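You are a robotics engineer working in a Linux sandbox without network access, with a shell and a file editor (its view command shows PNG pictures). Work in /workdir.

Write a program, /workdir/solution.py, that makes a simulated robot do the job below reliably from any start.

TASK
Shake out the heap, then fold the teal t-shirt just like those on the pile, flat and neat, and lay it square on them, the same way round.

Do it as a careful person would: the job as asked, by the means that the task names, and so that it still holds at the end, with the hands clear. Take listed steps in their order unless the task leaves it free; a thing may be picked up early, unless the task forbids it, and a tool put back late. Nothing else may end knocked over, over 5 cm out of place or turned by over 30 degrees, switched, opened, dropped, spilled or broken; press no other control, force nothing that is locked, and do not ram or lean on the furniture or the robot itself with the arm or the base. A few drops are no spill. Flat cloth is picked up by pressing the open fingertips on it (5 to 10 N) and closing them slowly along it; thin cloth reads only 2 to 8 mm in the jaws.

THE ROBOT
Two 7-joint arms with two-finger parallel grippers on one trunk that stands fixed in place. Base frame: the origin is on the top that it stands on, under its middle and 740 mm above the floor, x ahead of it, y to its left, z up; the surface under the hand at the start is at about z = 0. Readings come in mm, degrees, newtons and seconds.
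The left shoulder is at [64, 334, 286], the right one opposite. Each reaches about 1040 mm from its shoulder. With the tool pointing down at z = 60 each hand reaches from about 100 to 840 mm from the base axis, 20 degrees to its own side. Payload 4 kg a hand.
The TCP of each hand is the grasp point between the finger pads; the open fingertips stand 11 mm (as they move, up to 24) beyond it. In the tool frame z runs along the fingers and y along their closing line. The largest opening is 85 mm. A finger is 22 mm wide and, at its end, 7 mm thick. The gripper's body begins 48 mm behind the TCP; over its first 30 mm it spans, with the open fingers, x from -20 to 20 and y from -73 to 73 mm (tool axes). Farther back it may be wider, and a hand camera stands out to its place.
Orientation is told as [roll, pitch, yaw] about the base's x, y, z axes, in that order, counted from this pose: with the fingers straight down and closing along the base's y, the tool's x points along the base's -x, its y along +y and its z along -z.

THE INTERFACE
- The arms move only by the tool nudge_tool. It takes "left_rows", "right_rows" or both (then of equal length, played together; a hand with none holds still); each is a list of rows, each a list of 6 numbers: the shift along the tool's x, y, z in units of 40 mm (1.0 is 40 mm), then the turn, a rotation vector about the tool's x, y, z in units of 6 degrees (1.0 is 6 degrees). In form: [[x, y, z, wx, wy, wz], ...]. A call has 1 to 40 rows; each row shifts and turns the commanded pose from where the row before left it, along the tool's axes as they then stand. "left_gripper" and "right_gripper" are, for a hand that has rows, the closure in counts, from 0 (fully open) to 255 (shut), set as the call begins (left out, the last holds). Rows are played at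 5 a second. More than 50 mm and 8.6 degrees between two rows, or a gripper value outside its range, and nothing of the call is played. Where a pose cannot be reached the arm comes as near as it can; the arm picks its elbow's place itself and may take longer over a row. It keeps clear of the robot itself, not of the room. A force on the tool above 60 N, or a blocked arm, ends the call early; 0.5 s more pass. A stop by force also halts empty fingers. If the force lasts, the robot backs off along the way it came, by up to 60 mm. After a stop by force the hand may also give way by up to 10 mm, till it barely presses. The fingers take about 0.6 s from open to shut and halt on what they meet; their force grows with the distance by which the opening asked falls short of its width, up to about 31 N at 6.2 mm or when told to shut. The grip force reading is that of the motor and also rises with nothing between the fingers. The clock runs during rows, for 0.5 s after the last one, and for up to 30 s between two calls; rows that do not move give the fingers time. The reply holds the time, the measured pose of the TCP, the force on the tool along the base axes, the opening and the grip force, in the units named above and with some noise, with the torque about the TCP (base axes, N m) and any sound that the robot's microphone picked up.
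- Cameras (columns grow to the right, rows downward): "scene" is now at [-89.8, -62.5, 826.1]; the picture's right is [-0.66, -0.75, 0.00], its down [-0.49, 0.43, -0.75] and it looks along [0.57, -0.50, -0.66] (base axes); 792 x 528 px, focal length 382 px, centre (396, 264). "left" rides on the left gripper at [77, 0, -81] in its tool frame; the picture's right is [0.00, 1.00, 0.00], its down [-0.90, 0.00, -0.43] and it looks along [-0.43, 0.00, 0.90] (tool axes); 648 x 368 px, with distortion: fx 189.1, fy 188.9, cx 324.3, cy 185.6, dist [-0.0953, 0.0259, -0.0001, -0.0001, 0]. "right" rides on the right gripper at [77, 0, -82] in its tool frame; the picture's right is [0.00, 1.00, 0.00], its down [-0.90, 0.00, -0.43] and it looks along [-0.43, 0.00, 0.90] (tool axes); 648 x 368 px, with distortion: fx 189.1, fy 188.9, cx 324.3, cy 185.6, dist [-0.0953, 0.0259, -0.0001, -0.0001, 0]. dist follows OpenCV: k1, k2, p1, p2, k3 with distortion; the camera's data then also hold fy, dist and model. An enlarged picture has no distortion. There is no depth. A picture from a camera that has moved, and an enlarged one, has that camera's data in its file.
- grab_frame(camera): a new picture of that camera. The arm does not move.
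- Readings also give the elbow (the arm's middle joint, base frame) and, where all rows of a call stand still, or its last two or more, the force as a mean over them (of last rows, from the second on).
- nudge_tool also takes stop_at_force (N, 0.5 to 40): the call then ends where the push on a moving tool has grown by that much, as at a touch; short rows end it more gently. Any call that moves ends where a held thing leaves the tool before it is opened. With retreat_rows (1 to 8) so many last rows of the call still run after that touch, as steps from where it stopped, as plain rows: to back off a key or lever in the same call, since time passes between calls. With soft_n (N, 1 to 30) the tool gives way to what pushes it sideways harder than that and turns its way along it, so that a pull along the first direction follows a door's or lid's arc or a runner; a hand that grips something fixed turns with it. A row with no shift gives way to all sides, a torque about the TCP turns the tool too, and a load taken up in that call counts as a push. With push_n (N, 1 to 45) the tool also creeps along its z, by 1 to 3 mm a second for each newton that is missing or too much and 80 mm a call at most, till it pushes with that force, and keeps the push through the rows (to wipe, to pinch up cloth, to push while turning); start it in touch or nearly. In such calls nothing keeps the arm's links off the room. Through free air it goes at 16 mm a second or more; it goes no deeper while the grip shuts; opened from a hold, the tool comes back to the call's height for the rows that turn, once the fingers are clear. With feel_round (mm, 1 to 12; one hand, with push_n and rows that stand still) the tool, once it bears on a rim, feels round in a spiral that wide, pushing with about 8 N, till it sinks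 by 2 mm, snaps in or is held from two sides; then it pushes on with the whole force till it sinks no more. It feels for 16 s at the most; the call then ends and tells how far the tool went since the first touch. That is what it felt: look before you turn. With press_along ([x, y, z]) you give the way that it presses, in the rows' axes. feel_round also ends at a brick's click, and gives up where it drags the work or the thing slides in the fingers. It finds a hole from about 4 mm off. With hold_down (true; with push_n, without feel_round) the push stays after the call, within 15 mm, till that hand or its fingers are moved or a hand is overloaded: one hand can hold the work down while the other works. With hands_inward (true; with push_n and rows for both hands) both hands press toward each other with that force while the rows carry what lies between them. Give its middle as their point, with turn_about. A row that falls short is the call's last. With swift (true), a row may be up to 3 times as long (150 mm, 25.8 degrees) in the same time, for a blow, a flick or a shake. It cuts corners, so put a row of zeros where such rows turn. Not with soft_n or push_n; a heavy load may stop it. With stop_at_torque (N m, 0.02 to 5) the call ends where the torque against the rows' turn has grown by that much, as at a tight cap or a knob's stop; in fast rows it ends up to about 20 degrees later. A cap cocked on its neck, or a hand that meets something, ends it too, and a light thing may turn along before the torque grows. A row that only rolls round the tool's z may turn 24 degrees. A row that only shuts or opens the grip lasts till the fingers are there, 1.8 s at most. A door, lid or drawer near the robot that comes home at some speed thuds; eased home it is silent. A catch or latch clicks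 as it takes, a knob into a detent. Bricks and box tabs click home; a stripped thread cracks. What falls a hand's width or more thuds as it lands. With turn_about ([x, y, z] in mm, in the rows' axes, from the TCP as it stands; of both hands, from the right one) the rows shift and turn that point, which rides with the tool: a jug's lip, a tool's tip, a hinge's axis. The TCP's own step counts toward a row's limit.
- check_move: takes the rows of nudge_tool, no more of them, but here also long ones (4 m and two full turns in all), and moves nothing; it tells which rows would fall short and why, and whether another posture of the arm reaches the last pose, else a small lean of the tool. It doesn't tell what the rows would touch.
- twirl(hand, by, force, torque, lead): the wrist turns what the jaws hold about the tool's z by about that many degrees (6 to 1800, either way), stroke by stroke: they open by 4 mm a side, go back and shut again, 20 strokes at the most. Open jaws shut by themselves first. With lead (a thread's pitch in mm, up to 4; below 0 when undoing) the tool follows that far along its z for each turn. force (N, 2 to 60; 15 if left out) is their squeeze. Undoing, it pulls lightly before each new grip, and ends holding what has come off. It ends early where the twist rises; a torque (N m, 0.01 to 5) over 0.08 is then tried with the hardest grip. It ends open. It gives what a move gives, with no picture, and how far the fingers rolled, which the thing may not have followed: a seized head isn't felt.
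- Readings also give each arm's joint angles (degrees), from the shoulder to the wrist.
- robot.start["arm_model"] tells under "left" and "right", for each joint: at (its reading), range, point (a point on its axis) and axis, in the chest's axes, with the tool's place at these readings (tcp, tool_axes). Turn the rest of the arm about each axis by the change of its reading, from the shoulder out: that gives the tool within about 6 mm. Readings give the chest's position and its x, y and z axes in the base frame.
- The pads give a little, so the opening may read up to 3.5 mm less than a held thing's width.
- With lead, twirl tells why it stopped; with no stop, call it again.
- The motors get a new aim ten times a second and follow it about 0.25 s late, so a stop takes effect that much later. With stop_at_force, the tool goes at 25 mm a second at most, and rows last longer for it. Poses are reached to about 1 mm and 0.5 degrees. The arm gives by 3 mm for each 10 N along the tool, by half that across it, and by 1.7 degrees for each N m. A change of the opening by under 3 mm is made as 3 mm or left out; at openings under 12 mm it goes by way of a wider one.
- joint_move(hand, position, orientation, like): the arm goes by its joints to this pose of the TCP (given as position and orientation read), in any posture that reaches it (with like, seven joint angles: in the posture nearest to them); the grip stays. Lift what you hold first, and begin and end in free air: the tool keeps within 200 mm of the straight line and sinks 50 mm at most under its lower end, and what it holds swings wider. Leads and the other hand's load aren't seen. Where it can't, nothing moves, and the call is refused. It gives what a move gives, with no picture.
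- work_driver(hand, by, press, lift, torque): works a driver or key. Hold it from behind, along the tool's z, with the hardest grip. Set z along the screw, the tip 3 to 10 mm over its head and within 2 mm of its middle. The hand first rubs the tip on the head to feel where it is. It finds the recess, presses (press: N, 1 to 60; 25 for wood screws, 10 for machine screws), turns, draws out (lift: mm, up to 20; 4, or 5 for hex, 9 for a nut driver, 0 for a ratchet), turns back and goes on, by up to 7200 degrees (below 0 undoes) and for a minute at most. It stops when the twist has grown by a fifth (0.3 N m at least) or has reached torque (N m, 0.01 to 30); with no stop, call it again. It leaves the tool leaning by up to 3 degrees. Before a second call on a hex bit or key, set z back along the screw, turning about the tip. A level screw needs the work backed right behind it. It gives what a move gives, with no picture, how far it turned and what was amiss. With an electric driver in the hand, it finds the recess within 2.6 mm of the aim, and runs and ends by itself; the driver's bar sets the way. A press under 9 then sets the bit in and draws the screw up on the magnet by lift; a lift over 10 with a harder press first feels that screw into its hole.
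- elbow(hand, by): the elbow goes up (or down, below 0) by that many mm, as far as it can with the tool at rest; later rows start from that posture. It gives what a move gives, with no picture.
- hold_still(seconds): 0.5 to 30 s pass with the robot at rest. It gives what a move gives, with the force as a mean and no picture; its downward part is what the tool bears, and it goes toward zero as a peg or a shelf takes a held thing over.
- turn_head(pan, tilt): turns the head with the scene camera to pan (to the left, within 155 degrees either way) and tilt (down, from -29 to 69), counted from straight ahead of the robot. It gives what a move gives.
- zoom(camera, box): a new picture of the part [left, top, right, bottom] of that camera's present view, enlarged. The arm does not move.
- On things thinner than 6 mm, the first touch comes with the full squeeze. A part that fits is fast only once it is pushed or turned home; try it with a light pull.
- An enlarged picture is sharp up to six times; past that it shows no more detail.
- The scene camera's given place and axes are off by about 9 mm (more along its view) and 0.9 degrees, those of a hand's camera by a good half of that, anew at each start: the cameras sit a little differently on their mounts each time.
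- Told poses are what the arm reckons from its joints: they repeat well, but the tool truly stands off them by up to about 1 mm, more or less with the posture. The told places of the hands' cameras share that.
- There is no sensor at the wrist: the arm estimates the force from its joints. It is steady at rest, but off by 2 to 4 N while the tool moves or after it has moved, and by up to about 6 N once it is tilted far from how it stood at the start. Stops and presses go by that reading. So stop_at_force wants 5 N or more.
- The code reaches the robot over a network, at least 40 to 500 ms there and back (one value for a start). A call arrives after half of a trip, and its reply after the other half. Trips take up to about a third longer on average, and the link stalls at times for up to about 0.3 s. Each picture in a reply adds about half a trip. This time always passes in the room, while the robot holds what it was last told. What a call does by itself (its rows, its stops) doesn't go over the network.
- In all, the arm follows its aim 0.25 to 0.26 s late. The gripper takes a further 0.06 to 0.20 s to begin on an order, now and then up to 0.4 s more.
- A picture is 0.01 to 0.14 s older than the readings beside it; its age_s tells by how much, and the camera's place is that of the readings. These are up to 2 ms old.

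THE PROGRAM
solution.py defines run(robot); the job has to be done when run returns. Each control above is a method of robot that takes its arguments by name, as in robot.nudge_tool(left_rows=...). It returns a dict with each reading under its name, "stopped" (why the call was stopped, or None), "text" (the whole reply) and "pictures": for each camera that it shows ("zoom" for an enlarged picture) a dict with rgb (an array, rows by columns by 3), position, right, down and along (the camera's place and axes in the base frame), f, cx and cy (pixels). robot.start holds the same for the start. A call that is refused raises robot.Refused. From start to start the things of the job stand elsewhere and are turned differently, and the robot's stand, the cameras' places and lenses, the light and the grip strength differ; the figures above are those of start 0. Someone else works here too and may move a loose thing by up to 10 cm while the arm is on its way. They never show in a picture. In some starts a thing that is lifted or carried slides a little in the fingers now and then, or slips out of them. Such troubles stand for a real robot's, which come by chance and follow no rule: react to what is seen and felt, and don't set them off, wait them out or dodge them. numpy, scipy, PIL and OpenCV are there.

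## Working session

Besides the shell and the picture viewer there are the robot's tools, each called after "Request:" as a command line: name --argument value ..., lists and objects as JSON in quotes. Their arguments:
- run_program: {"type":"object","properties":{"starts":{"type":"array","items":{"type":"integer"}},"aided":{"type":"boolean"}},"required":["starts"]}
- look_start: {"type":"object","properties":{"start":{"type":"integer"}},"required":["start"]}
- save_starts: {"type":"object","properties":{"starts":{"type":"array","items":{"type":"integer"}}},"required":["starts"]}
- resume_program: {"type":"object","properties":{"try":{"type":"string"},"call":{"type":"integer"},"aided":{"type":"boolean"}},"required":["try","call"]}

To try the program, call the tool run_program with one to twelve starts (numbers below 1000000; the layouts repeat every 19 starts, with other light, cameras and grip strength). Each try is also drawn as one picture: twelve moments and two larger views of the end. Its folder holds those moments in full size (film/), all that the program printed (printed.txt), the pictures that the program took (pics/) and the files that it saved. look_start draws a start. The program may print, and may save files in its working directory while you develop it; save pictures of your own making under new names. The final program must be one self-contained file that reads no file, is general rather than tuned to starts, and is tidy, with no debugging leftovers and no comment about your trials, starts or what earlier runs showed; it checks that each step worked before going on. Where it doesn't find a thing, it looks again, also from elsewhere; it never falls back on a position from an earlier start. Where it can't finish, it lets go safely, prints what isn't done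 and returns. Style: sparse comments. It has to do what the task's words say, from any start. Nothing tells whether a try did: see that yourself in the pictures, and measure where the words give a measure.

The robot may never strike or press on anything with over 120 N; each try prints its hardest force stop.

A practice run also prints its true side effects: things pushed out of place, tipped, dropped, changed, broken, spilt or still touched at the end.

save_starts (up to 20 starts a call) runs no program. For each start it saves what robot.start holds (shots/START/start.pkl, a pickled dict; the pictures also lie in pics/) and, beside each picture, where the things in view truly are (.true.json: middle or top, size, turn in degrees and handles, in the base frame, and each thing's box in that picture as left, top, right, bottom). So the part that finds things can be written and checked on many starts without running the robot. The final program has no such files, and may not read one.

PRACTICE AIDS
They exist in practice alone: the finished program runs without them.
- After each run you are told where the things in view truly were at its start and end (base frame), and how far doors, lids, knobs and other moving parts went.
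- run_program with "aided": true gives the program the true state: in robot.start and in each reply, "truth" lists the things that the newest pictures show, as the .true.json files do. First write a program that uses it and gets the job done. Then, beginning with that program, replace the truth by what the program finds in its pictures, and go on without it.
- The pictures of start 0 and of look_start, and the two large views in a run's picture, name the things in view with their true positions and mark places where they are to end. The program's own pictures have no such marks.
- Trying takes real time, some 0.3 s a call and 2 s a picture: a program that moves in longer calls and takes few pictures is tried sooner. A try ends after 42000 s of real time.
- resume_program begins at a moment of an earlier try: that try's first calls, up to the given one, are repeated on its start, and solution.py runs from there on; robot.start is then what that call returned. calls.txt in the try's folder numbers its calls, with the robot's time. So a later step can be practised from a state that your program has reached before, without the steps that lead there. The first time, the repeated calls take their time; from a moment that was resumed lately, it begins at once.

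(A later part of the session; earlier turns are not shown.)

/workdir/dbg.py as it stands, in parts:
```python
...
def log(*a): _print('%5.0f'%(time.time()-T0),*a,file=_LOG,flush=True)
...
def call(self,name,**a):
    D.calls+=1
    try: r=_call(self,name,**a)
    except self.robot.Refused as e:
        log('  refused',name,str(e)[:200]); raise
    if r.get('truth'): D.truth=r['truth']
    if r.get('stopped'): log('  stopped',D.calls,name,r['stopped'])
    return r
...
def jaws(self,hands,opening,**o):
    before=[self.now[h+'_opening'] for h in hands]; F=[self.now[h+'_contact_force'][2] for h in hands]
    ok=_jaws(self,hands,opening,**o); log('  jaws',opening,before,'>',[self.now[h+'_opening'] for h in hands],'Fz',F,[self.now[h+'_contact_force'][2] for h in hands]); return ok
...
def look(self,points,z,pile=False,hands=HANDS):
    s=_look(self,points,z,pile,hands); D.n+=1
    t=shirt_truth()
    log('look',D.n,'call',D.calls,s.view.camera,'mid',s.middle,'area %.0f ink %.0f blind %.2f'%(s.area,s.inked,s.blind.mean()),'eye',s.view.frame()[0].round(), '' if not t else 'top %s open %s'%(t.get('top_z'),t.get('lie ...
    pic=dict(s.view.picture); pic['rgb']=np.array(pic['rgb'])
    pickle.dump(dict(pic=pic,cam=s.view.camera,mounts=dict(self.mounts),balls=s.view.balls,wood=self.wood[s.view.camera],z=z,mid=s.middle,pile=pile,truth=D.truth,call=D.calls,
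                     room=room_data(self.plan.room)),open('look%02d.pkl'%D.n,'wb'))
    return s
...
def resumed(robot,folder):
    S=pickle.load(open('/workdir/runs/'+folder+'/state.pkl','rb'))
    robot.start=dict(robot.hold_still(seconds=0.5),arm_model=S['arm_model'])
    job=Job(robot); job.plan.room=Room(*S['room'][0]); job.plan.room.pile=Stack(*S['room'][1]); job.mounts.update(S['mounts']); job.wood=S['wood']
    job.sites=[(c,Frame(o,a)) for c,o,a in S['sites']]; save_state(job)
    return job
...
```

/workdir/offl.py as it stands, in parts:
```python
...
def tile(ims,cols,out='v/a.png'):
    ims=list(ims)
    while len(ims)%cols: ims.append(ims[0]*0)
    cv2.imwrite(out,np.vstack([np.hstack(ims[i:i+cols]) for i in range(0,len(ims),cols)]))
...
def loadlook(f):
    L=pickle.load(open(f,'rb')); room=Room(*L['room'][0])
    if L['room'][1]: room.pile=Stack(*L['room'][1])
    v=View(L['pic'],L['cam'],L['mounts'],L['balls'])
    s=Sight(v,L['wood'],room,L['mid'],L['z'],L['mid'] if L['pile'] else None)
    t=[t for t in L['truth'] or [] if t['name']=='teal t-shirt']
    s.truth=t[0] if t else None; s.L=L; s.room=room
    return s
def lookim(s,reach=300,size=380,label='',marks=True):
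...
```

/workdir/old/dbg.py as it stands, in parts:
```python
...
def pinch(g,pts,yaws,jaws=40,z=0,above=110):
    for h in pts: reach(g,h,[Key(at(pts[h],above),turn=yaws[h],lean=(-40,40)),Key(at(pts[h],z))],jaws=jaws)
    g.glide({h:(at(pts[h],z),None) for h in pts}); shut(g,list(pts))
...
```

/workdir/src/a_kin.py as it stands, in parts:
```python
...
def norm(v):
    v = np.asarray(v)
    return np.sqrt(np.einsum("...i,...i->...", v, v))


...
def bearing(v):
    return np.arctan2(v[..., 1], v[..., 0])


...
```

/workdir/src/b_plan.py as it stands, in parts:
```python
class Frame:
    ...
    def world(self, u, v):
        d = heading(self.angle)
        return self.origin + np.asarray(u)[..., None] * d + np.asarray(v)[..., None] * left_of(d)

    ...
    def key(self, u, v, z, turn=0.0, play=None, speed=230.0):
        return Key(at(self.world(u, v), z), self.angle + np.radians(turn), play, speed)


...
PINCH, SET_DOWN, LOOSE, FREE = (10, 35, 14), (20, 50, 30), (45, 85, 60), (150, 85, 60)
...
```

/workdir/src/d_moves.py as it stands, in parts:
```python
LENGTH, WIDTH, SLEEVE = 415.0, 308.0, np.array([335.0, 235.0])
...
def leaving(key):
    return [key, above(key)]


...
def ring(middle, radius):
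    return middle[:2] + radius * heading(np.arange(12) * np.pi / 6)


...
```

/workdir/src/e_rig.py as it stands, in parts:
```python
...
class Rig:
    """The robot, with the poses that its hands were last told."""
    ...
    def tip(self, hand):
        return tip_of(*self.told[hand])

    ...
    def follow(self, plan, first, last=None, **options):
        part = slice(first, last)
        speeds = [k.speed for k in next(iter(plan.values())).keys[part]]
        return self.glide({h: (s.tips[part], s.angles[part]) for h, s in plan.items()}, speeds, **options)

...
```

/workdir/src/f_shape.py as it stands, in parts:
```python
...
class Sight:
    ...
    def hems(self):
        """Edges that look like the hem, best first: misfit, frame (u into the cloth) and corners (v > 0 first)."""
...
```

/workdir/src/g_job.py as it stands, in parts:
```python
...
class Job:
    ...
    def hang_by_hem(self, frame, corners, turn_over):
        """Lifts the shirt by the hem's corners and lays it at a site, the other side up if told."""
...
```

```bash
cd /workdir && cat src/g_job.py dbg.py exp.py mk.sh lg.sh lk.py offl.py
```

```text
PILE_HEIGHT = 42.0
ROUGH = (60, 35, 14)


class Job:
    def __init__(self, robot):
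        self.rig = Rig(robot)
        self.plan = self.rig.plan
        self.mounts = {camera: np.zeros(6) for camera in ("scene",) + HANDS}
        self.wood, self.close_views = {}, []

    def view(self, camera, picture=None):
        picture = picture or self.rig.call("grab_frame", camera=camera)["pictures"][camera]
        return View(picture, camera, self.mounts, robot_balls(self.plan.arms, {h: self.rig.joints(h) for h in HANDS}, camera))

    def learn_wood(self, view):
        grid = Grid(view.frame()[0], 600, 6.0)
        rgb, seen = view.top(grid)
        tint, where = tints(rgb), seen & (self.plan.room.inside(grid.xy) > 20)
        if where.sum() > 500:
            self.wood[view.camera] = wood_tint(tint, where)
        return self.wood[view.camera]

    def look_round(self):
        views = []
        for pan in (-145, -70, 0, 70, 145):
            self.rig.call("turn_head", pan=pan, tilt=62)
            views.append(self.view("scene"))
        self.rig.call("turn_head", pan=0, tilt=62)
        return views

    def teal_places(self, views):
        grid = Grid((0, 0), 1100, 6.0)
        teal = sum(is_teal(tints(v.top(grid, 20)[0]), self.learn_wood(v)) for v in views) * (self.plan.room.inside(grid.xy) > 0) > 0
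        _, _, stats, centres = cv2.connectedComponentsWithStats(cv2.morphologyEx(teal.astype(np.uint8), cv2.MORPH_OPEN, disc(1)))
        return [grid.origin + grid.cell * c[::-1] for s, c in zip(stats[1:], centres[1:]) if s[cv2.CC_STAT_AREA] * grid.cell ** 2 > 3000]

    def overlook(self, points, hands=HANDS):
        """Brings a hand's camera over the points; gives its picture."""
        rig, points = self.rig, at(points, 0)
        for cost, q, eye, hand in sorted((self.plan.viewpoint(h, rig.joints(h), points) + (h,) for h in hands), key=lambda o: o[0]):
            other = OTHER[hand]
            try:
                rig.arrange({hand: q, other: self.plan.aside(other, rig.joints(other), self.plan.arms[hand].balls(q)[None], (eye, points))})
            except Failed:
                continue
            return self.view(hand)
        raise Failed("no camera could be brought over the table")

    def enlarge(self, view, points):
        uv, (h, w) = view.project(points), view.rgb.shape[:2]
        low, high = np.maximum(uv.min(0) - 14, 0), np.minimum(uv.max(0) + 14, (w, h))
        box = [int(c) for c in np.r_[low, high]]
        return self.view(view.camera, self.rig.call("zoom", camera=view.camera, box=box)["pictures"]["zoom"])

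    def look(self, points, z, pile=False, hands=HANDS):
        """The shirt (or the pile), expected within the points, from above."""
        for _ in range(3):
            wide = self.overlook(points, hands)
            wood, middle = self.learn_wood(wide), points.mean(0)
            rough = Sight(wide, wood, self.plan.room, middle, z, middle if pile else None, 600, 4.0)
            points = dense(rough.outline, 40)
            if norm(rough.middle - wide.frame()[0][:2]) < 230 and rough.blind.mean() < 0.3:
                break
        close = self.enlarge(wide, at(rough.outline, z))
        self.close_views.append(close)
        return Sight(close, wood, self.plan.room, rough.middle, z, rough.middle if pile else None)

    def survey(self):
        views = [self.view("scene", self.rig.robot.start["pictures"]["scene"])] + self.look_round()
        self.plan.room = find_table(views)
        calibrate(views, self.plan.room, self.mounts)
        self.plan.room = room = find_table(views)
        sights = [self.look(ring(place, 150), PILE_HEIGHT, True) for place in self.teal_places(views)]
        if len(sights) < 2:
            raise Failed("the heap and the pile were not both found")
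        fits = [as_stack(s, PILE_HEIGHT) for s in sights]
        order = np.argsort([fit[1] + 10 * (s.inked < 1000) for s, fit in zip(sights, fits)])
        room.pile, heap = fits[order[0]][0], sights[order[1]]
        self.sites = best_sites(self.plan, heap.middle)
        bare = self.sites[0][1].world(200, 0)
        for hand in HANDS:
            wide = self.overlook(ring(bare, 200), [hand])
            self.learn_wood(wide)
            self.close_views.append(self.enlarge(wide, at(ring(bare, 260), 0)))
        calibrate(views + self.close_views, room, self.mounts)
        room.pile = as_stack(self.look(ring(room.pile.middle, 150), PILE_HEIGHT, True), PILE_HEIGHT)[0]
        return self.look(ring(heap.middle, 150), 15)

    def carry(self, starts, places, drop, **options):
        """Takes the cloth by one of starts and lays it by one of places (cost, keys per hand); gives where it was led."""
        plan, ways = self.plan, []
        for extra, start in starts:
            for cost, end in places:
                if set(end) == set(start):
                    ways.append((extra + cost + float(plan.strain(start)) + wringing(start, end), extra + cost, start, end))
        found = [(extra + 0.3 * strain, goals) for _, extra, start, end in sorted(ways, key=lambda w: w[0])[:5] for strain, goals in bridges(plan, start, end, drop)]
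        best = best_of(plan, sorted(found, key=lambda f: f[0]))
        if best is None or best.fault > 0:
            return None
        return self.rig.perform(best, **options), np.array([k.tip[:2] for s in best.values() for k in s.keys[-5:]])

    def trail(self, sight):
        """Lifts the shirt by a tip, shakes it and trails it out on the table."""
        plan, starts, places = self.plan, [], []
        for point, inward, share in sight.tips():
            key = Key(at(point + 14 * inward, 0), bearing(inward) + np.pi / 2, ROUGH)
            starts += [(12 * share + plan.rng.random(), {h: taking(key) + [Key(at(key.tip + at(40 * inward, 0), 330), key.yaw, FREE, 300.0)]}) for h in HANDS]
        for hand in HANDS:
            places += [(c, {hand: trailing(line)}) for c, line in trail_lines(plan, hand, self.sites[0][1])]
        return self.carry(starts, places, 500, jaws=45)

    def stretch(self, sight):
        """Lifts the shirt by two far tips and lays it down between them."""
        tips, pairs = sight.tips(), []
        for i, j in zip(*np.triu_indices(len(tips), 1)):
            pairs.append((-norm(tips[i][0] - tips[j][0]) / 40 + 10 * (tips[i][2] + tips[j][2]), tips[i], tips[j]))
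        _, a, b = min(pairs, key=lambda p: p[0])
        span = norm(a[0] - b[0]) - 28
        if span < 340:
            return None
        keys = [Key(at(p + 14 * inward, 0), bearing(inward) + np.pi / 2, ROUGH) for p, inward, _ in (a, b)]
        starts = [(0, {h: taking(k) + [Key(at(k.tip, 260), bearing(a[0] - b[0]) + np.pi / 2 + np.pi * round((k.yaw - bearing(a[0] - b[0])) / np.pi - 0.5), LOOSE, 300.0)]
                       for h, k in zip(pair, keys)}) for pair in PAIRS]
        places = [(c, both(pair, lambda s: spreading(frame, s, span))) for pair in PAIRS for c, frame in spread_places(self.plan, pair, span, self.sites[0][1])]
        return self.carry(starts, places, 350, jaws=45)

    def hang_by_hem(self, frame, corners, turn_over):
        """Lifts the shirt by the hem's corners and lays it at a site, the other side up if told."""
        starts = []
        for pair in PAIRS:
            start = both(pair, lambda s: hem_lifting(frame, frame.local(corners[(1 - s) // 2]), s))
            for cost, site in self.sites:
                for flip in (False, True) if turn_over is None else (turn_over,):
                    end = both(pair[::-1] if flip else pair, lambda s: hem_laying(site, s))
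                    starts.append((cost + float(self.plan.strain(start) + self.plan.strain(end)) * 0.5 + wringing(start, end), cost, start, end))
        found = [(0.5 * cost + 0.3 * strain, goals) for _, cost, start, end in sorted(starts, key=lambda w: w[0])[:5] for strain, goals in bridges(self.plan, start, end, 420)]
        best = best_of(self.plan, sorted(found, key=lambda f: f[0]))
        if best.fault > 0:
            return None
        return self.rig.perform(best, jaws=36), np.array([k.tip[:2] for s in best.values() for k in s.keys[-5:]])

import pickle, time, sys, os, traceback
np.set_printoptions(precision=1,suppress=True,linewidth=170)
T0=time.time()
_LOG=open('log.txt','w')
_print=print
def log(*a): _print('%5.0f'%(time.time()-T0),*a,file=_LOG,flush=True)
class D: truth=None; n=0; calls=0
def shirt_truth():
    t=[t for t in D.truth or [] if t['name']=='teal t-shirt']
    return t[0] if t else None
_call=Rig.call
def call(self,name,**a):
    D.calls+=1
    try: r=_call(self,name,**a)
    except self.robot.Refused as e:
        log('  refused',name,str(e)[:200]); raise
    if r.get('truth'): D.truth=r['truth']
    if r.get('stopped'): log('  stopped',D.calls,name,r['stopped'])
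    return r
Rig.call=call
_play=Rig.play
def play(self,poses,jaws=None,**o):
    ok=_play(self,poses,jaws,**o)
    if not ok: log('  short',D.calls,[(h,(self.pose(h)[0]-poses[h][0][-1]).round()) for h in poses],self.now['text'][:300].replace('\n',' | '))
    return ok
Rig.play=play
_perform=Rig.perform
def perform(self,plan,**o):
    log(' perform at call',D.calls,'t %.0f'%self.now['time_s'],'cost %.1f'%plan.cost,*['%s %s>%s'%(h[0],s.tips[1].round(),s.tips[-2].round()) for h,s in plan.items()])
    ok=_perform(self,plan,**o); log(' done',ok,'call',D.calls,'t %.0f'%self.now['time_s']); return ok
Rig.perform=perform
_jaws=Rig.jaws
def jaws(self,hands,opening,**o):
    before=[self.now[h+'_opening'] for h in hands]; F=[self.now[h+'_contact_force'][2] for h in hands]
    ok=_jaws(self,hands,opening,**o); log('  jaws',opening,before,'>',[self.now[h+'_opening'] for h in hands],'Fz',F,[self.now[h+'_contact_force'][2] for h in hands]); return ok
Rig.jaws=jaws
_travel=Rig.travel
def travel(self,hand,goal,jaws=None):
    ok=_travel(self,hand,goal,jaws); off=np.degrees(np.abs(self.joints(hand)-goal).max())
    if not ok or off>8: log('  travel',hand,ok,'off %.0f'%off,np.degrees(self.joints(hand)).round(),np.degrees(goal).round())
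    return ok
Rig.travel=travel
_look=Job.look
def look(self,points,z,pile=False,hands=HANDS):
    s=_look(self,points,z,pile,hands); D.n+=1
    t=shirt_truth()
    log('look',D.n,'call',D.calls,s.view.camera,'mid',s.middle,'area %.0f ink %.0f blind %.2f'%(s.area,s.inked,s.blind.mean()),'eye',s.view.frame()[0].round(), '' if not t else 'top %s open %s'%(t.get('top_z'),t.get('lies_open')))
    pic=dict(s.view.picture); pic['rgb']=np.array(pic['rgb'])
    pickle.dump(dict(pic=pic,cam=s.view.camera,mounts=dict(self.mounts),balls=s.view.balls,wood=self.wood[s.view.camera],z=z,mid=s.middle,pile=pile,truth=D.truth,call=D.calls,
                     room=room_data(self.plan.room)),open('look%02d.pkl'%D.n,'wb'))
    return s
Job.look=look
def room_data(r):
    p=r.pile
    return (r.middle,r.axes,r.half,r.walls),p and (p.origin,float(p.angle),p.length,p.width,p.height)
def save_state(job):
    pickle.dump(dict(room=room_data(job.plan.room),mounts=job.mounts,wood=job.wood,sites=[(c,s.origin,float(s.angle)) for c,s in job.sites],arm_model=job.rig.robot.start['arm_model']),open('state.pkl','wb'))
def resumed(robot,folder):
    S=pickle.load(open('/workdir/runs/'+folder+'/state.pkl','rb'))
    robot.start=dict(robot.hold_still(seconds=0.5),arm_model=S['arm_model'])
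    job=Job(robot); job.plan.room=Room(*S['room'][0]); job.plan.room.pile=Stack(*S['room'][1]); job.mounts.update(S['mounts']); job.wood=S['wood']
    job.sites=[(c,Frame(o,a)) for c,o,a in S['sites']]; save_state(job)
    return job
def variant():
    for i in range(100):
        try: os.close(os.open('/tmp/claim_%d'%i,os.O_CREAT|os.O_EXCL)); log('variant',i); return i
        except FileExistsError: pass
def guarded(f):
    def run(robot):
        try: f(robot)
        except Exception: log(traceback.format_exc()); _print('ERR',traceback.format_exc()[-300:])
    return run
@guarded
def run(robot):
    job=Job(robot)
    s=job.survey(); save_state(job)
    p=job.plan.room.pile
    log('pile',p.middle,np.degrees(p.angle).round(1),round(p.length),round(p.width),[(t['centre'],t['yaw']+90) for t in D.truth or [] if 'folded' in t['name']])
    log('mounts',*[np.r_[m[:3],np.degrees(m[3:])] for m in job.mounts.values()])
    log('sites',[(round(c,1),f.world(210,0).round(),np.degrees(f.angle).round()) for c,f in job.sites])
    last=None
    for step in range(5):
        r=None
        if step:
            hems=s.hems(); f=Flat(s)
            log('hems',[round(h[0],1) for h in hems[:3]],'flat %.0f %.1f'%(f.body,f.rough),np.round(f.sleeves))
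            if f.body<22 and min(f.sleeves)>3000 and s.inked<300: log('FLAT'); break
            if hems and hems[0][0]<20:
                last='hem'; r=job.hang_by_hem(hems[0][1],hems[0][2],(s.inked>1000) if f.rough<12 else None)
            if r is None and last!='stretch':
                last='stretch'; r=job.stretch(s)
        if r is None:
            last='trail'; r=job.trail(s)
        log('op',last,r and r[0])
        if r is None: break
        s=job.look(ring(r[1].mean(0),260) if r[0] else ring(s.middle,260),8)
#!/bin/bash
cd /workdir; rm -f /tmp/claim_* v/a.png; cat src/[a-y]_*.py dbg.py exp.py > solution.py; python3 -m py_compile solution.py; date
#!/bin/bash
for d in "$@"; do echo "== $d"; sed 's/np.float64//g;s/array//g' $d/log.txt | cut -c1-260; done
from offl import *
import sys
first=int(sys.argv[1]); cols=int(sys.argv[2]); size=int(sys.argv[3]); rows=[]
for d in sys.argv[4:]:
    fs=sorted(glob.glob(d+'/look*.pkl'))
    fs=fs[first:] 
    ims=[]
    for f in fs:
        s=loadlook(f); im,g=lookim(s,size=size,label=d.split('start')[1]+':'+f[-6:-4]+' A%.0f'%(s.area/1000))
        for h in s.hems()[:1]:
            cv2.polylines(im,[pix(g,h[2])],False,(0,255,0),1); cv2.putText(im,'%.0f'%h[0],tuple(pix(g,h[1].origin).tolist()),0,0.5,(0,255,0))
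        ims.append(im[:size-1,:size-1])
    while len(ims)%cols: ims.append(np.zeros((size-1,size-1,3),'u1'))
    rows+=ims
tile(rows,cols)
import glob,json,pickle,time,os
for f in sorted(glob.glob('/workdir/src/[a-y]_*.py')): exec(compile(open(f).read(),f,'exec'))
np.set_printoptions(precision=1,suppress=True,linewidth=170)
def loadpic(path):
    p=json.load(open(path[:-4]+'.json')); p['rgb']=cv2.imread(path)[:,:,::-1].copy(); return p
def startof(i): return pickle.load(open(f'/workdir/shots/{i%19}/start.pkl','rb'))
def show(im): return np.ascontiguousarray(np.clip(im,0,255).astype('u1')[::-1,::-1,::-1])
def pix(grid,xy): 
    i=grid.n-1-grid.index(np.asarray(xy,float)); return np.round(i[...,::-1]).astype(np.int32)
def tile(ims,cols,out='v/a.png'):
    ims=list(ims)
    while len(ims)%cols: ims.append(ims[0]*0)
    cv2.imwrite(out,np.vstack([np.hstack(ims[i:i+cols]) for i in range(0,len(ims),cols)]))
def layout(i):
    i%=19
    P=Planner(startof(i)); P.room=Room(*pickle.load(open('/workdir/rooms.pkl','rb'))[i])
    x,y,a=pickle.load(open('/workdir/piles.pkl','rb'))[0][i]; a=np.radians(a)
    P.room.pile=Stack(np.array([x,y])+114.5*heading(a),a,229,189,42)
    return P
def base_map(P,g):
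    r=P.room
    im=np.zeros((g.n,g.n,3))+40
    im[r.inside(g.xy)>0]=(170,130,90); im[r.from_wall(g.xy)<0]=(120,120,120)
    im[P.from_robot(g.xy)<0]=(0,0,0); im[r.from_pile(g.xy)<0]=(0,120,130)
    if r.pile: im[norm(g.xy-r.pile.origin)<20]=(255,0,0)
    return show(im)
def draw_arms(im,g,P,qs):
    B=[(b,r,h) for h,q in qs.items() for b,r in zip(P.arms[h].balls(q),Arm.RADII)]
    for b,r,h in sorted(B,key=lambda t:t[0][2]):
        c=int(80+b[2]/4); col=(c,c//3,c//3) if h=='left' else (c//3,c//3,c)
        cv2.circle(im,tuple(pix(g,b[:2]).tolist()),int(r/g.cell),col,-1); cv2.circle(im,tuple(pix(g,b[:2]).tolist()),int(r/g.cell),(0,0,0),1)
    return im
def loadlook(f):
    L=pickle.load(open(f,'rb')); room=Room(*L['room'][0])
    if L['room'][1]: room.pile=Stack(*L['room'][1])
    v=View(L['pic'],L['cam'],L['mounts'],L['balls'])
    s=Sight(v,L['wood'],room,L['mid'],L['z'],L['mid'] if L['pile'] else None)
    t=[t for t in L['truth'] or [] if t['name']=='teal t-shirt']
    s.truth=t[0] if t else None; s.L=L; s.room=room
    return s
def lookim(s,reach=300,size=380,label='',marks=True):
    g=Grid(s.middle,reach,2*reach/size); rgb,_=s.view.top(g,s.z)
    im=show(rgb*min(2.2,95/np.median(s.rgb[s.mask].mean(-1))))
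    if marks:
        if s.truth:
            for k,c in enumerate(s.truth['own_corners']+[s.truth['neck']]): cv2.circle(im,tuple(pix(g,c[:2]).tolist()),3,((0,0,255),(0,0,255),(0,255,255),(0,255,255),(255,0,255))[k],-1)
        for p in pix(g,s.outline[::6]): 
            if 0<=p[0]<g.n and 0<=p[1]<g.n: im[p[1],p[0]]=(255,255,255)
    cv2.putText(im,label,(3,14),0,0.5,(0,255,255),1)
    return im,g
```

```bash
cd /workdir && ls runs | tail -12 && ls runs/026_start10 | head -30 && python3 lk.py 4 6 320 runs/026_start10 runs/026_start2 runs/026_start0 && ./lg.sh runs/026_start10
```

```text
020_start48
021_start48
022_start48
023_start48
024_start48
025_start48
026_start0
026_start10
026_start14
026_start2
026_start4
026_start5
calls.txt
film
film.png
log.txt
look01.pkl
look02.pkl
look03.pkl
look04.pkl
look05.pkl
look06.pkl
look07.pkl
look08.pkl
look09.pkl
pics
printed.txt
solution.py
state.pkl
== runs/026_start10
   34 look 1 call 15 left mid [224.5 222.7] area 34292 ink 5376 blind 0.00 eye [210. 220. 544.] top 112.0 open 0.2
   39 look 2 call 18 right mid [ 479.6 -238.5] area 22168 ink 0 blind 0.00 eye [ 468. -251.  540.] top 112.0 open 0.2
   82 look 3 call 35 right mid [218.3 220.4] area 34664 ink 5480 blind 0.00 eye [239. 221. 540.] top 112.0 open 0.2
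   87 look 4 call 39 right mid [ 480.1 -240.2] area 25696 ink 0 blind 0.00 eye [ 490. -212.  547.] top 112.0 open 0.2
   87 pile [216.9 218. ] 240.6 210 171 []
   87 mounts [  1.9   4.4 -11.9   0.1  -0.9   0.7] [ 0.5 -5.9 -4.2  0.4  0.2  0.7] [ 0.5 -0.6 -6.7 -0.3  0.   0.5]
   87 sites [((1.1), ([435., -75.]), (44.0)), ((1.4), ([428., -82.]), (5.0)), ((2.1), ([ 380., -124.]), (114.0)), ((2.2), ([448., -86.]), (137.0)), ((3.8), ([ 470., -110.]), (-148.0))]
   87  perform at call 39 t 64 cost 0.1 l [ 386. -191.    0.]>[633. -40.  15.]
  122   jaws 0 [45.2] > [2.4] Fz [3.6] [5.1]
  199   jaws 30 [2.4] > [30.4] Fz [0.5] [0.5]
  205  done True call 48 t 88
  205 op trail True
  207 look 5 call 51 left mid [412.8 -64.7] area 53892 ink 4844 blind 0.00 eye [454. -63. 591.] top 45.0 open 0.41
  208 hems [(21.0), (27.2), (41.2)] flat 184 71.0 [0. 0.]
  208  perform at call 51 t 90 cost 0.1 r [637. -40.   0.]>[ 694. -131.   15.] l [199. -78.   0.]>[388. 184.  15.]
  257   jaws 0 [45.2, 45.6] > [2.4, 5.2] Fz [-0.2, 2.1] [1.8, 6.0]
  345   jaws 30 [2.4, 4.4] > [30.4, 29.6] Fz [-1.6, 2.0] [-1.6, 3.0]
  353  done True call 60 t 120
  353 op stretch True
  359 look 6 call 66 right mid [455.3 -64.5] area 99056 ink 1724 blind 0.00 eye [449. -63. 598.] top 26.0 open 0.73
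  359 hems [(6.4), (6.6), (26.7)] flat 121 26.6 [2660. 4728.]
  360  perform at call 66 t 128 cost 0.2 l [253. -45.  -1.]>[ 196. -112.    8.] r [ 426. -252.   -1.]>[ 389. -312.    8.]
  397   jaws 0 [36.9, 36.9] > [3.6, 3.6] Fz [5.2, 3.8] [6.7, 5.4]
  471   jaws 30 [3.6, 3.2] > [29.6, 30.4] Fz [-0.8, 0.4] [1.1, -0.1]
  475  done True call 76 t 154
  475 op hem True
  479 look 7 call 80 left mid [432.4 -83.9] area 131028 ink 5388 blind 0.00 eye [ 421. -118.  534.] top 32.0 open 0.91
  480 hems [(6.5), (25.0), (37.7)] flat 20 4.4 [4012. 2212.]
  480  perform at call 80 t 158 cost 0.2 l [ 199. -109.   -1.]>[ 587. -248.    8.] r [ 381. -312.   -1.]>[ 334. -362.    8.]
  544   jaws 0 [36.0, 36.9] > [7.2, 4.0] Fz [9.0, 4.6] [6.8, 4.7]
  638   jaws 30 [6.0, 3.6] > [30.0, 29.6] Fz [2.1, -0.8] [-0.1, -1.2]
  645  done True call 89 t 186
  645 op hem True
  652 look 8 call 94 left mid [ 386.  -137.3] area 129976 ink 0 blind 0.00 eye [ 388. -169.  551.] top 27.0 open 0.9
  652 hems [(4.2), (28.1), (32.9)] flat 41 12.9 [6132. 6088.]
  653  perform at call 94 t 192 cost 0.4 r [ 335. -364.   -1.]>[ 389. -312.    8.] l [ 586. -243.   -1.]>[ 196. -112.    8.]
  679   jaws 0 [36.0, 36.4] > [3.6, 4.4] Fz [1.8, 8.2] [5.0, 6.1]
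  778   jaws 30 [3.6, 4.4] > [30.4, 30.4] Fz [1.9, 4.5] [-0.2, 0.6]
  786  done True call 103 t 216
  786 op hem True
  792 look 9 call 108 right mid [419.1 -98.7] area 120456 ink 5216 blind 0.00 eye [ 410. -109.  567.] top 25.0 open 0.84
```

View /workdir/v/a.png

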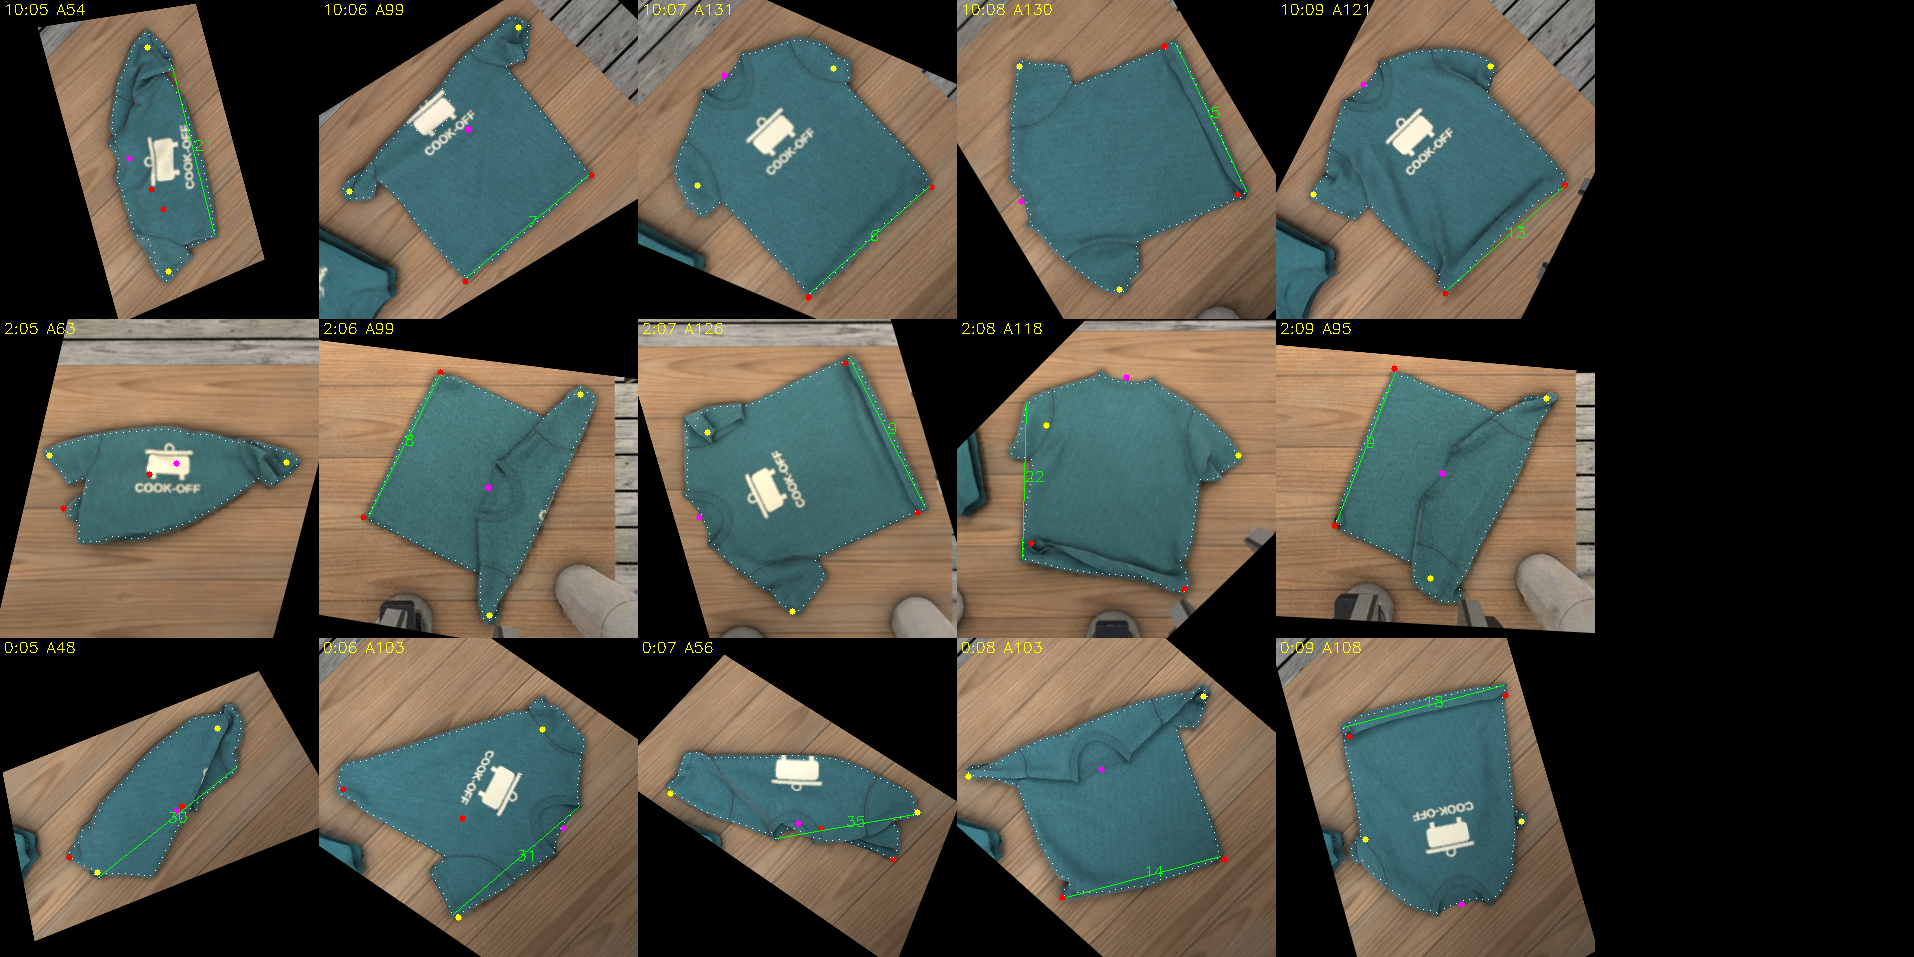

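View /workdir/start0/pics/000_scene.png

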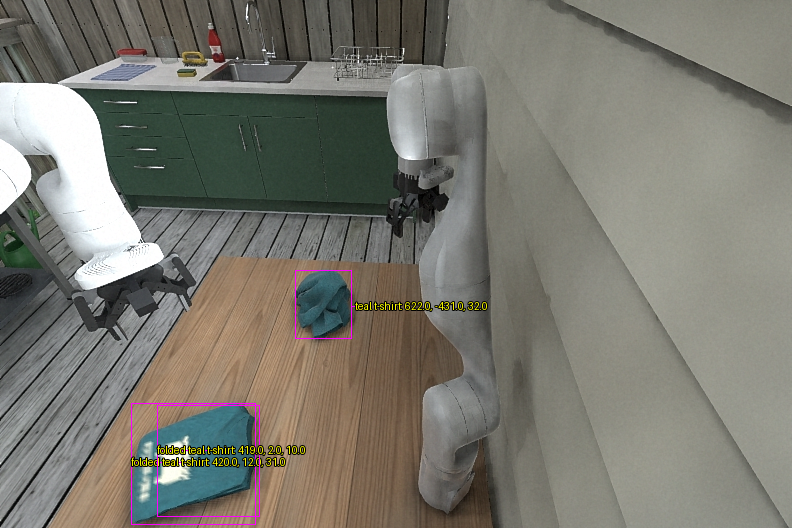

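```bash
cd /workdir && tail -3 runs/026_start0/calls.txt | cut -c1-150; tail -2 runs/026_start2/calls.txt | cut -c1-150; ./lg.sh runs/026_start0 | grep -E "sites|look"; cat >> dbg.py <<'EOF'
def snap(job,point,name,r=330):
    v=np.asarray(point,float)-np.array([-100,0,826.])
    job.rig.call('turn_head',pan=float(np.degrees(bearing(v))),tilt=float(np.clip(np.degrees(np.arctan2(-v[2],norm(v[:2]))),-29,69)))
    px=int(382*r/norm(v))
    pic=job.rig.call('zoom',camera='scene',box=[396-px,max(264-px,0),396+px,min(264+px,528)])['pictures']['zoom']
    cv2.imwrite('snap_%s.png'%name,np.array(pic['rgb'])[:,:,::-1])
EOF
cat > exp.py <<'EOF'
def hem_laying(site, side):
    v = side * (WIDTH / 2 - 15)
    shakes=[site.key(u,v,z,90,None,600.) for u,z in ((450,420),(560,470),(450,420),(560,470))]
    return [site.key(540, v, 470, 90, LOOSE)]+shakes+[site.key(540,v,420,90,LOOSE), site.key(270, v, 200, 90, LOOSE), site.key(110, v, 45, 90),site.key(70, v, 12, 90)] + leaving(site.key(12, v, 6, 90, SET_DOWN))
def perform(self,plan,jaws=40,release=30):
    self.pinch(plan,jaws)
    self.follow(plan,2,8); mid=np.mean([self.tip(h) for h in plan],0)-(0,0,200)
    self.call('hold_still',seconds=1); snap(JOB,mid,'a')
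    self.follow(plan,8,12); self.call('hold_still',seconds=1); snap(JOB,mid,'b')
    self.follow(plan,12,14); snap(JOB,mid-(0,0,200),'c')
    self.follow(plan,14,-1); snap(JOB,self.tip('left')/2+self.tip('right')/2,'d',200)
    self.jaws(plan,30); snap(JOB,self.tip('left')/2+self.tip('right')/2,'e',200)
    self.follow(plan,-1); return True
Rig.perform=perform
@guarded
def run(robot):
    global JOB
    JOB=job=resumed(robot,'026_start0')
    s=job.look(ring(job.sites[0][1].world(210,0),260),8)
    h=s.hems()[0]
    r=job.hang_by_hem(h[1],h[2],True); log(r and r[0])
    s=job.look(ring(r[1].mean(0),260),8)
EOF
./mk.sh
```

```text
99 202.7 s joint_move
100 202.7 s grab_frame
101 202.8 s zoom
98 211.7 s grab_frame
99 212.0 s zoom
   28 look 1 call 14 left mid [424.3  19.3] area 34156 ink 5604 blind 0.00 eye [372.   8. 538.] top 112.0 open 0.2
   32 look 2 call 17 right mid [ 614.9 -419.6] area 22468 ink 4 blind 0.00 eye [ 614. -442.  540.] top 112.0 open 0.2
   69 look 3 call 31 left mid [425.4  13.9] area 34964 ink 5696 blind 0.00 eye [427.  22. 601.] top 112.0 open 0.2
   72 look 4 call 35 right mid [ 620. -430.] area 25520 ink 0 blind 0.00 eye [ 590. -458.  559.] top 112.0 open 0.2
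   72 sites [((2.3), ([ 510., -313.]), (-166.0)), ((2.7), ([ 473., -350.]), (18.0)), ((3.0), ([ 576., -252.]), (28.0)), ((3.7), ([ 557., -272.]), (-142.0)), ((4.3), ([ 577., -363.]), (34.0))]
  282 look 5 call 46 right mid [ 544.  -339.6] area 48144 ink 60 blind 0.00 eye [ 595. -363.  563.] top 39.0 open 0.35
  429 look 6 call 60 right mid [ 568.4 -328.5] area 103336 ink 4996 blind 0.00 eye [ 527. -337.  608.] top 27.0 open 0.71
  540 look 7 call 72 right mid [ 547.5 -253.5] area 56160 ink 3924 blind 0.00 eye [ 591. -213.  542.] top 42.0 open 0.41
  710 look 8 call 85 right mid [ 541.  -328.6] area 103424 ink 0 blind 0.00 eye [ 535. -326.  535.] top 34.0 open 0.74
  864 look 9 call 101 right mid [ 544.1 -284.6] area 108492 ink 4988 blind 0.01 eye [ 556. -316.  536.] top 35.0 open 0.75
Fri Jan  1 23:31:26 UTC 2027
```

Request:
resume_program --try "026_start0" --call 101 --aided true

```text
start 0: the program ran to its end; ended at 258 s after 34 calls; force stops 0; side effects: none; picture: runs/027_start0/film.png
truly, at the start (base frame, mm): teal t-shirt middle [622.0, -431.0, 32.0], its own corners (two of the hem, then the upper outer ends) [[693.0, -396.0, 1.0], [629.0, -431.0, 1.0], [540.0, -356.0, 1.0], [701.0, -481.0, 1.0]], the middle of its top edge [535.0, -439.0, 5.0], 20% lying open; folded teal t-shirt middle [420.0, 12.0, 31.0], turned 159.0 degrees; folded teal t-shirt middle [419.0, 2.0, 10.0], turned 157.0 degrees
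truly, at the end (base frame, mm): teal t-shirt middle [438.0, -346.0, 7.0], its own corners (two of the hem, then the upper outer ends) [[313.0, -559.0, 7.0], [211.0, -292.0, 14.0], [470.0, -125.0, 7.0], [574.0, -470.0, 1.0]], the middle of its top edge [621.0, -269.0, 2.0], 81% lying open; folded teal t-shirt middle [420.0, 12.0, 31.0], turned 159.0 degrees; folded teal t-shirt middle [419.0, 2.0, 10.0], turned 157.0 degrees
```

```bash
cd /workdir && ./lg.sh runs/027_start0 && cat > sn.py <<'EOF'
from offl import *
import sys
ims=[]
S=int(sys.argv[2])
for d in sys.argv[3:]:
    for f in sorted(glob.glob(d+'/snap_*.png')+glob.glob(d+'/look*.pkl'),key=os.path.getmtime):
        if f.endswith('png'):
            im=cv2.resize(cv2.imread(f),(S,S),interpolation=cv2.INTER_AREA); cv2.putText(im,f.split('snap_')[1][:-4],(3,14),0,0.5,(0,255,255),1)
        else:
            s=loadlook(f); im=cv2.resize(lookim(s,size=S,label=f[-6:-4]+' A%.0f'%(s.area/1000))[0],(S,S))
        ims.append(im)
tile(ims,int(sys.argv[1]))
EOF
python3 sn.py 4 400 runs/027_start0
```

```text
== runs/027_start0
  799 look 1 call 4 right mid [ 544.9 -284.5] area 108548 ink 5076 blind 0.01 eye [ 542. -315.  541.] top 35.0 open 0.75
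  878   jaws 0 [36.0, 36.0] > [4.8, 6.5] Fz [6.5, 5.1] [6.5, 3.6]
 1073   jaws 30 [4.1, 3.1] > [29.9, 30.3] Fz [4.3, 2.6] [3.7, 0.6]
 1092 True
 1098 look 2 call 33 right mid [ 442.5 -344.4] area 116016 ink 0 blind 0.02 eye [ 412. -350.  542.] top 35.0 open 0.81
```

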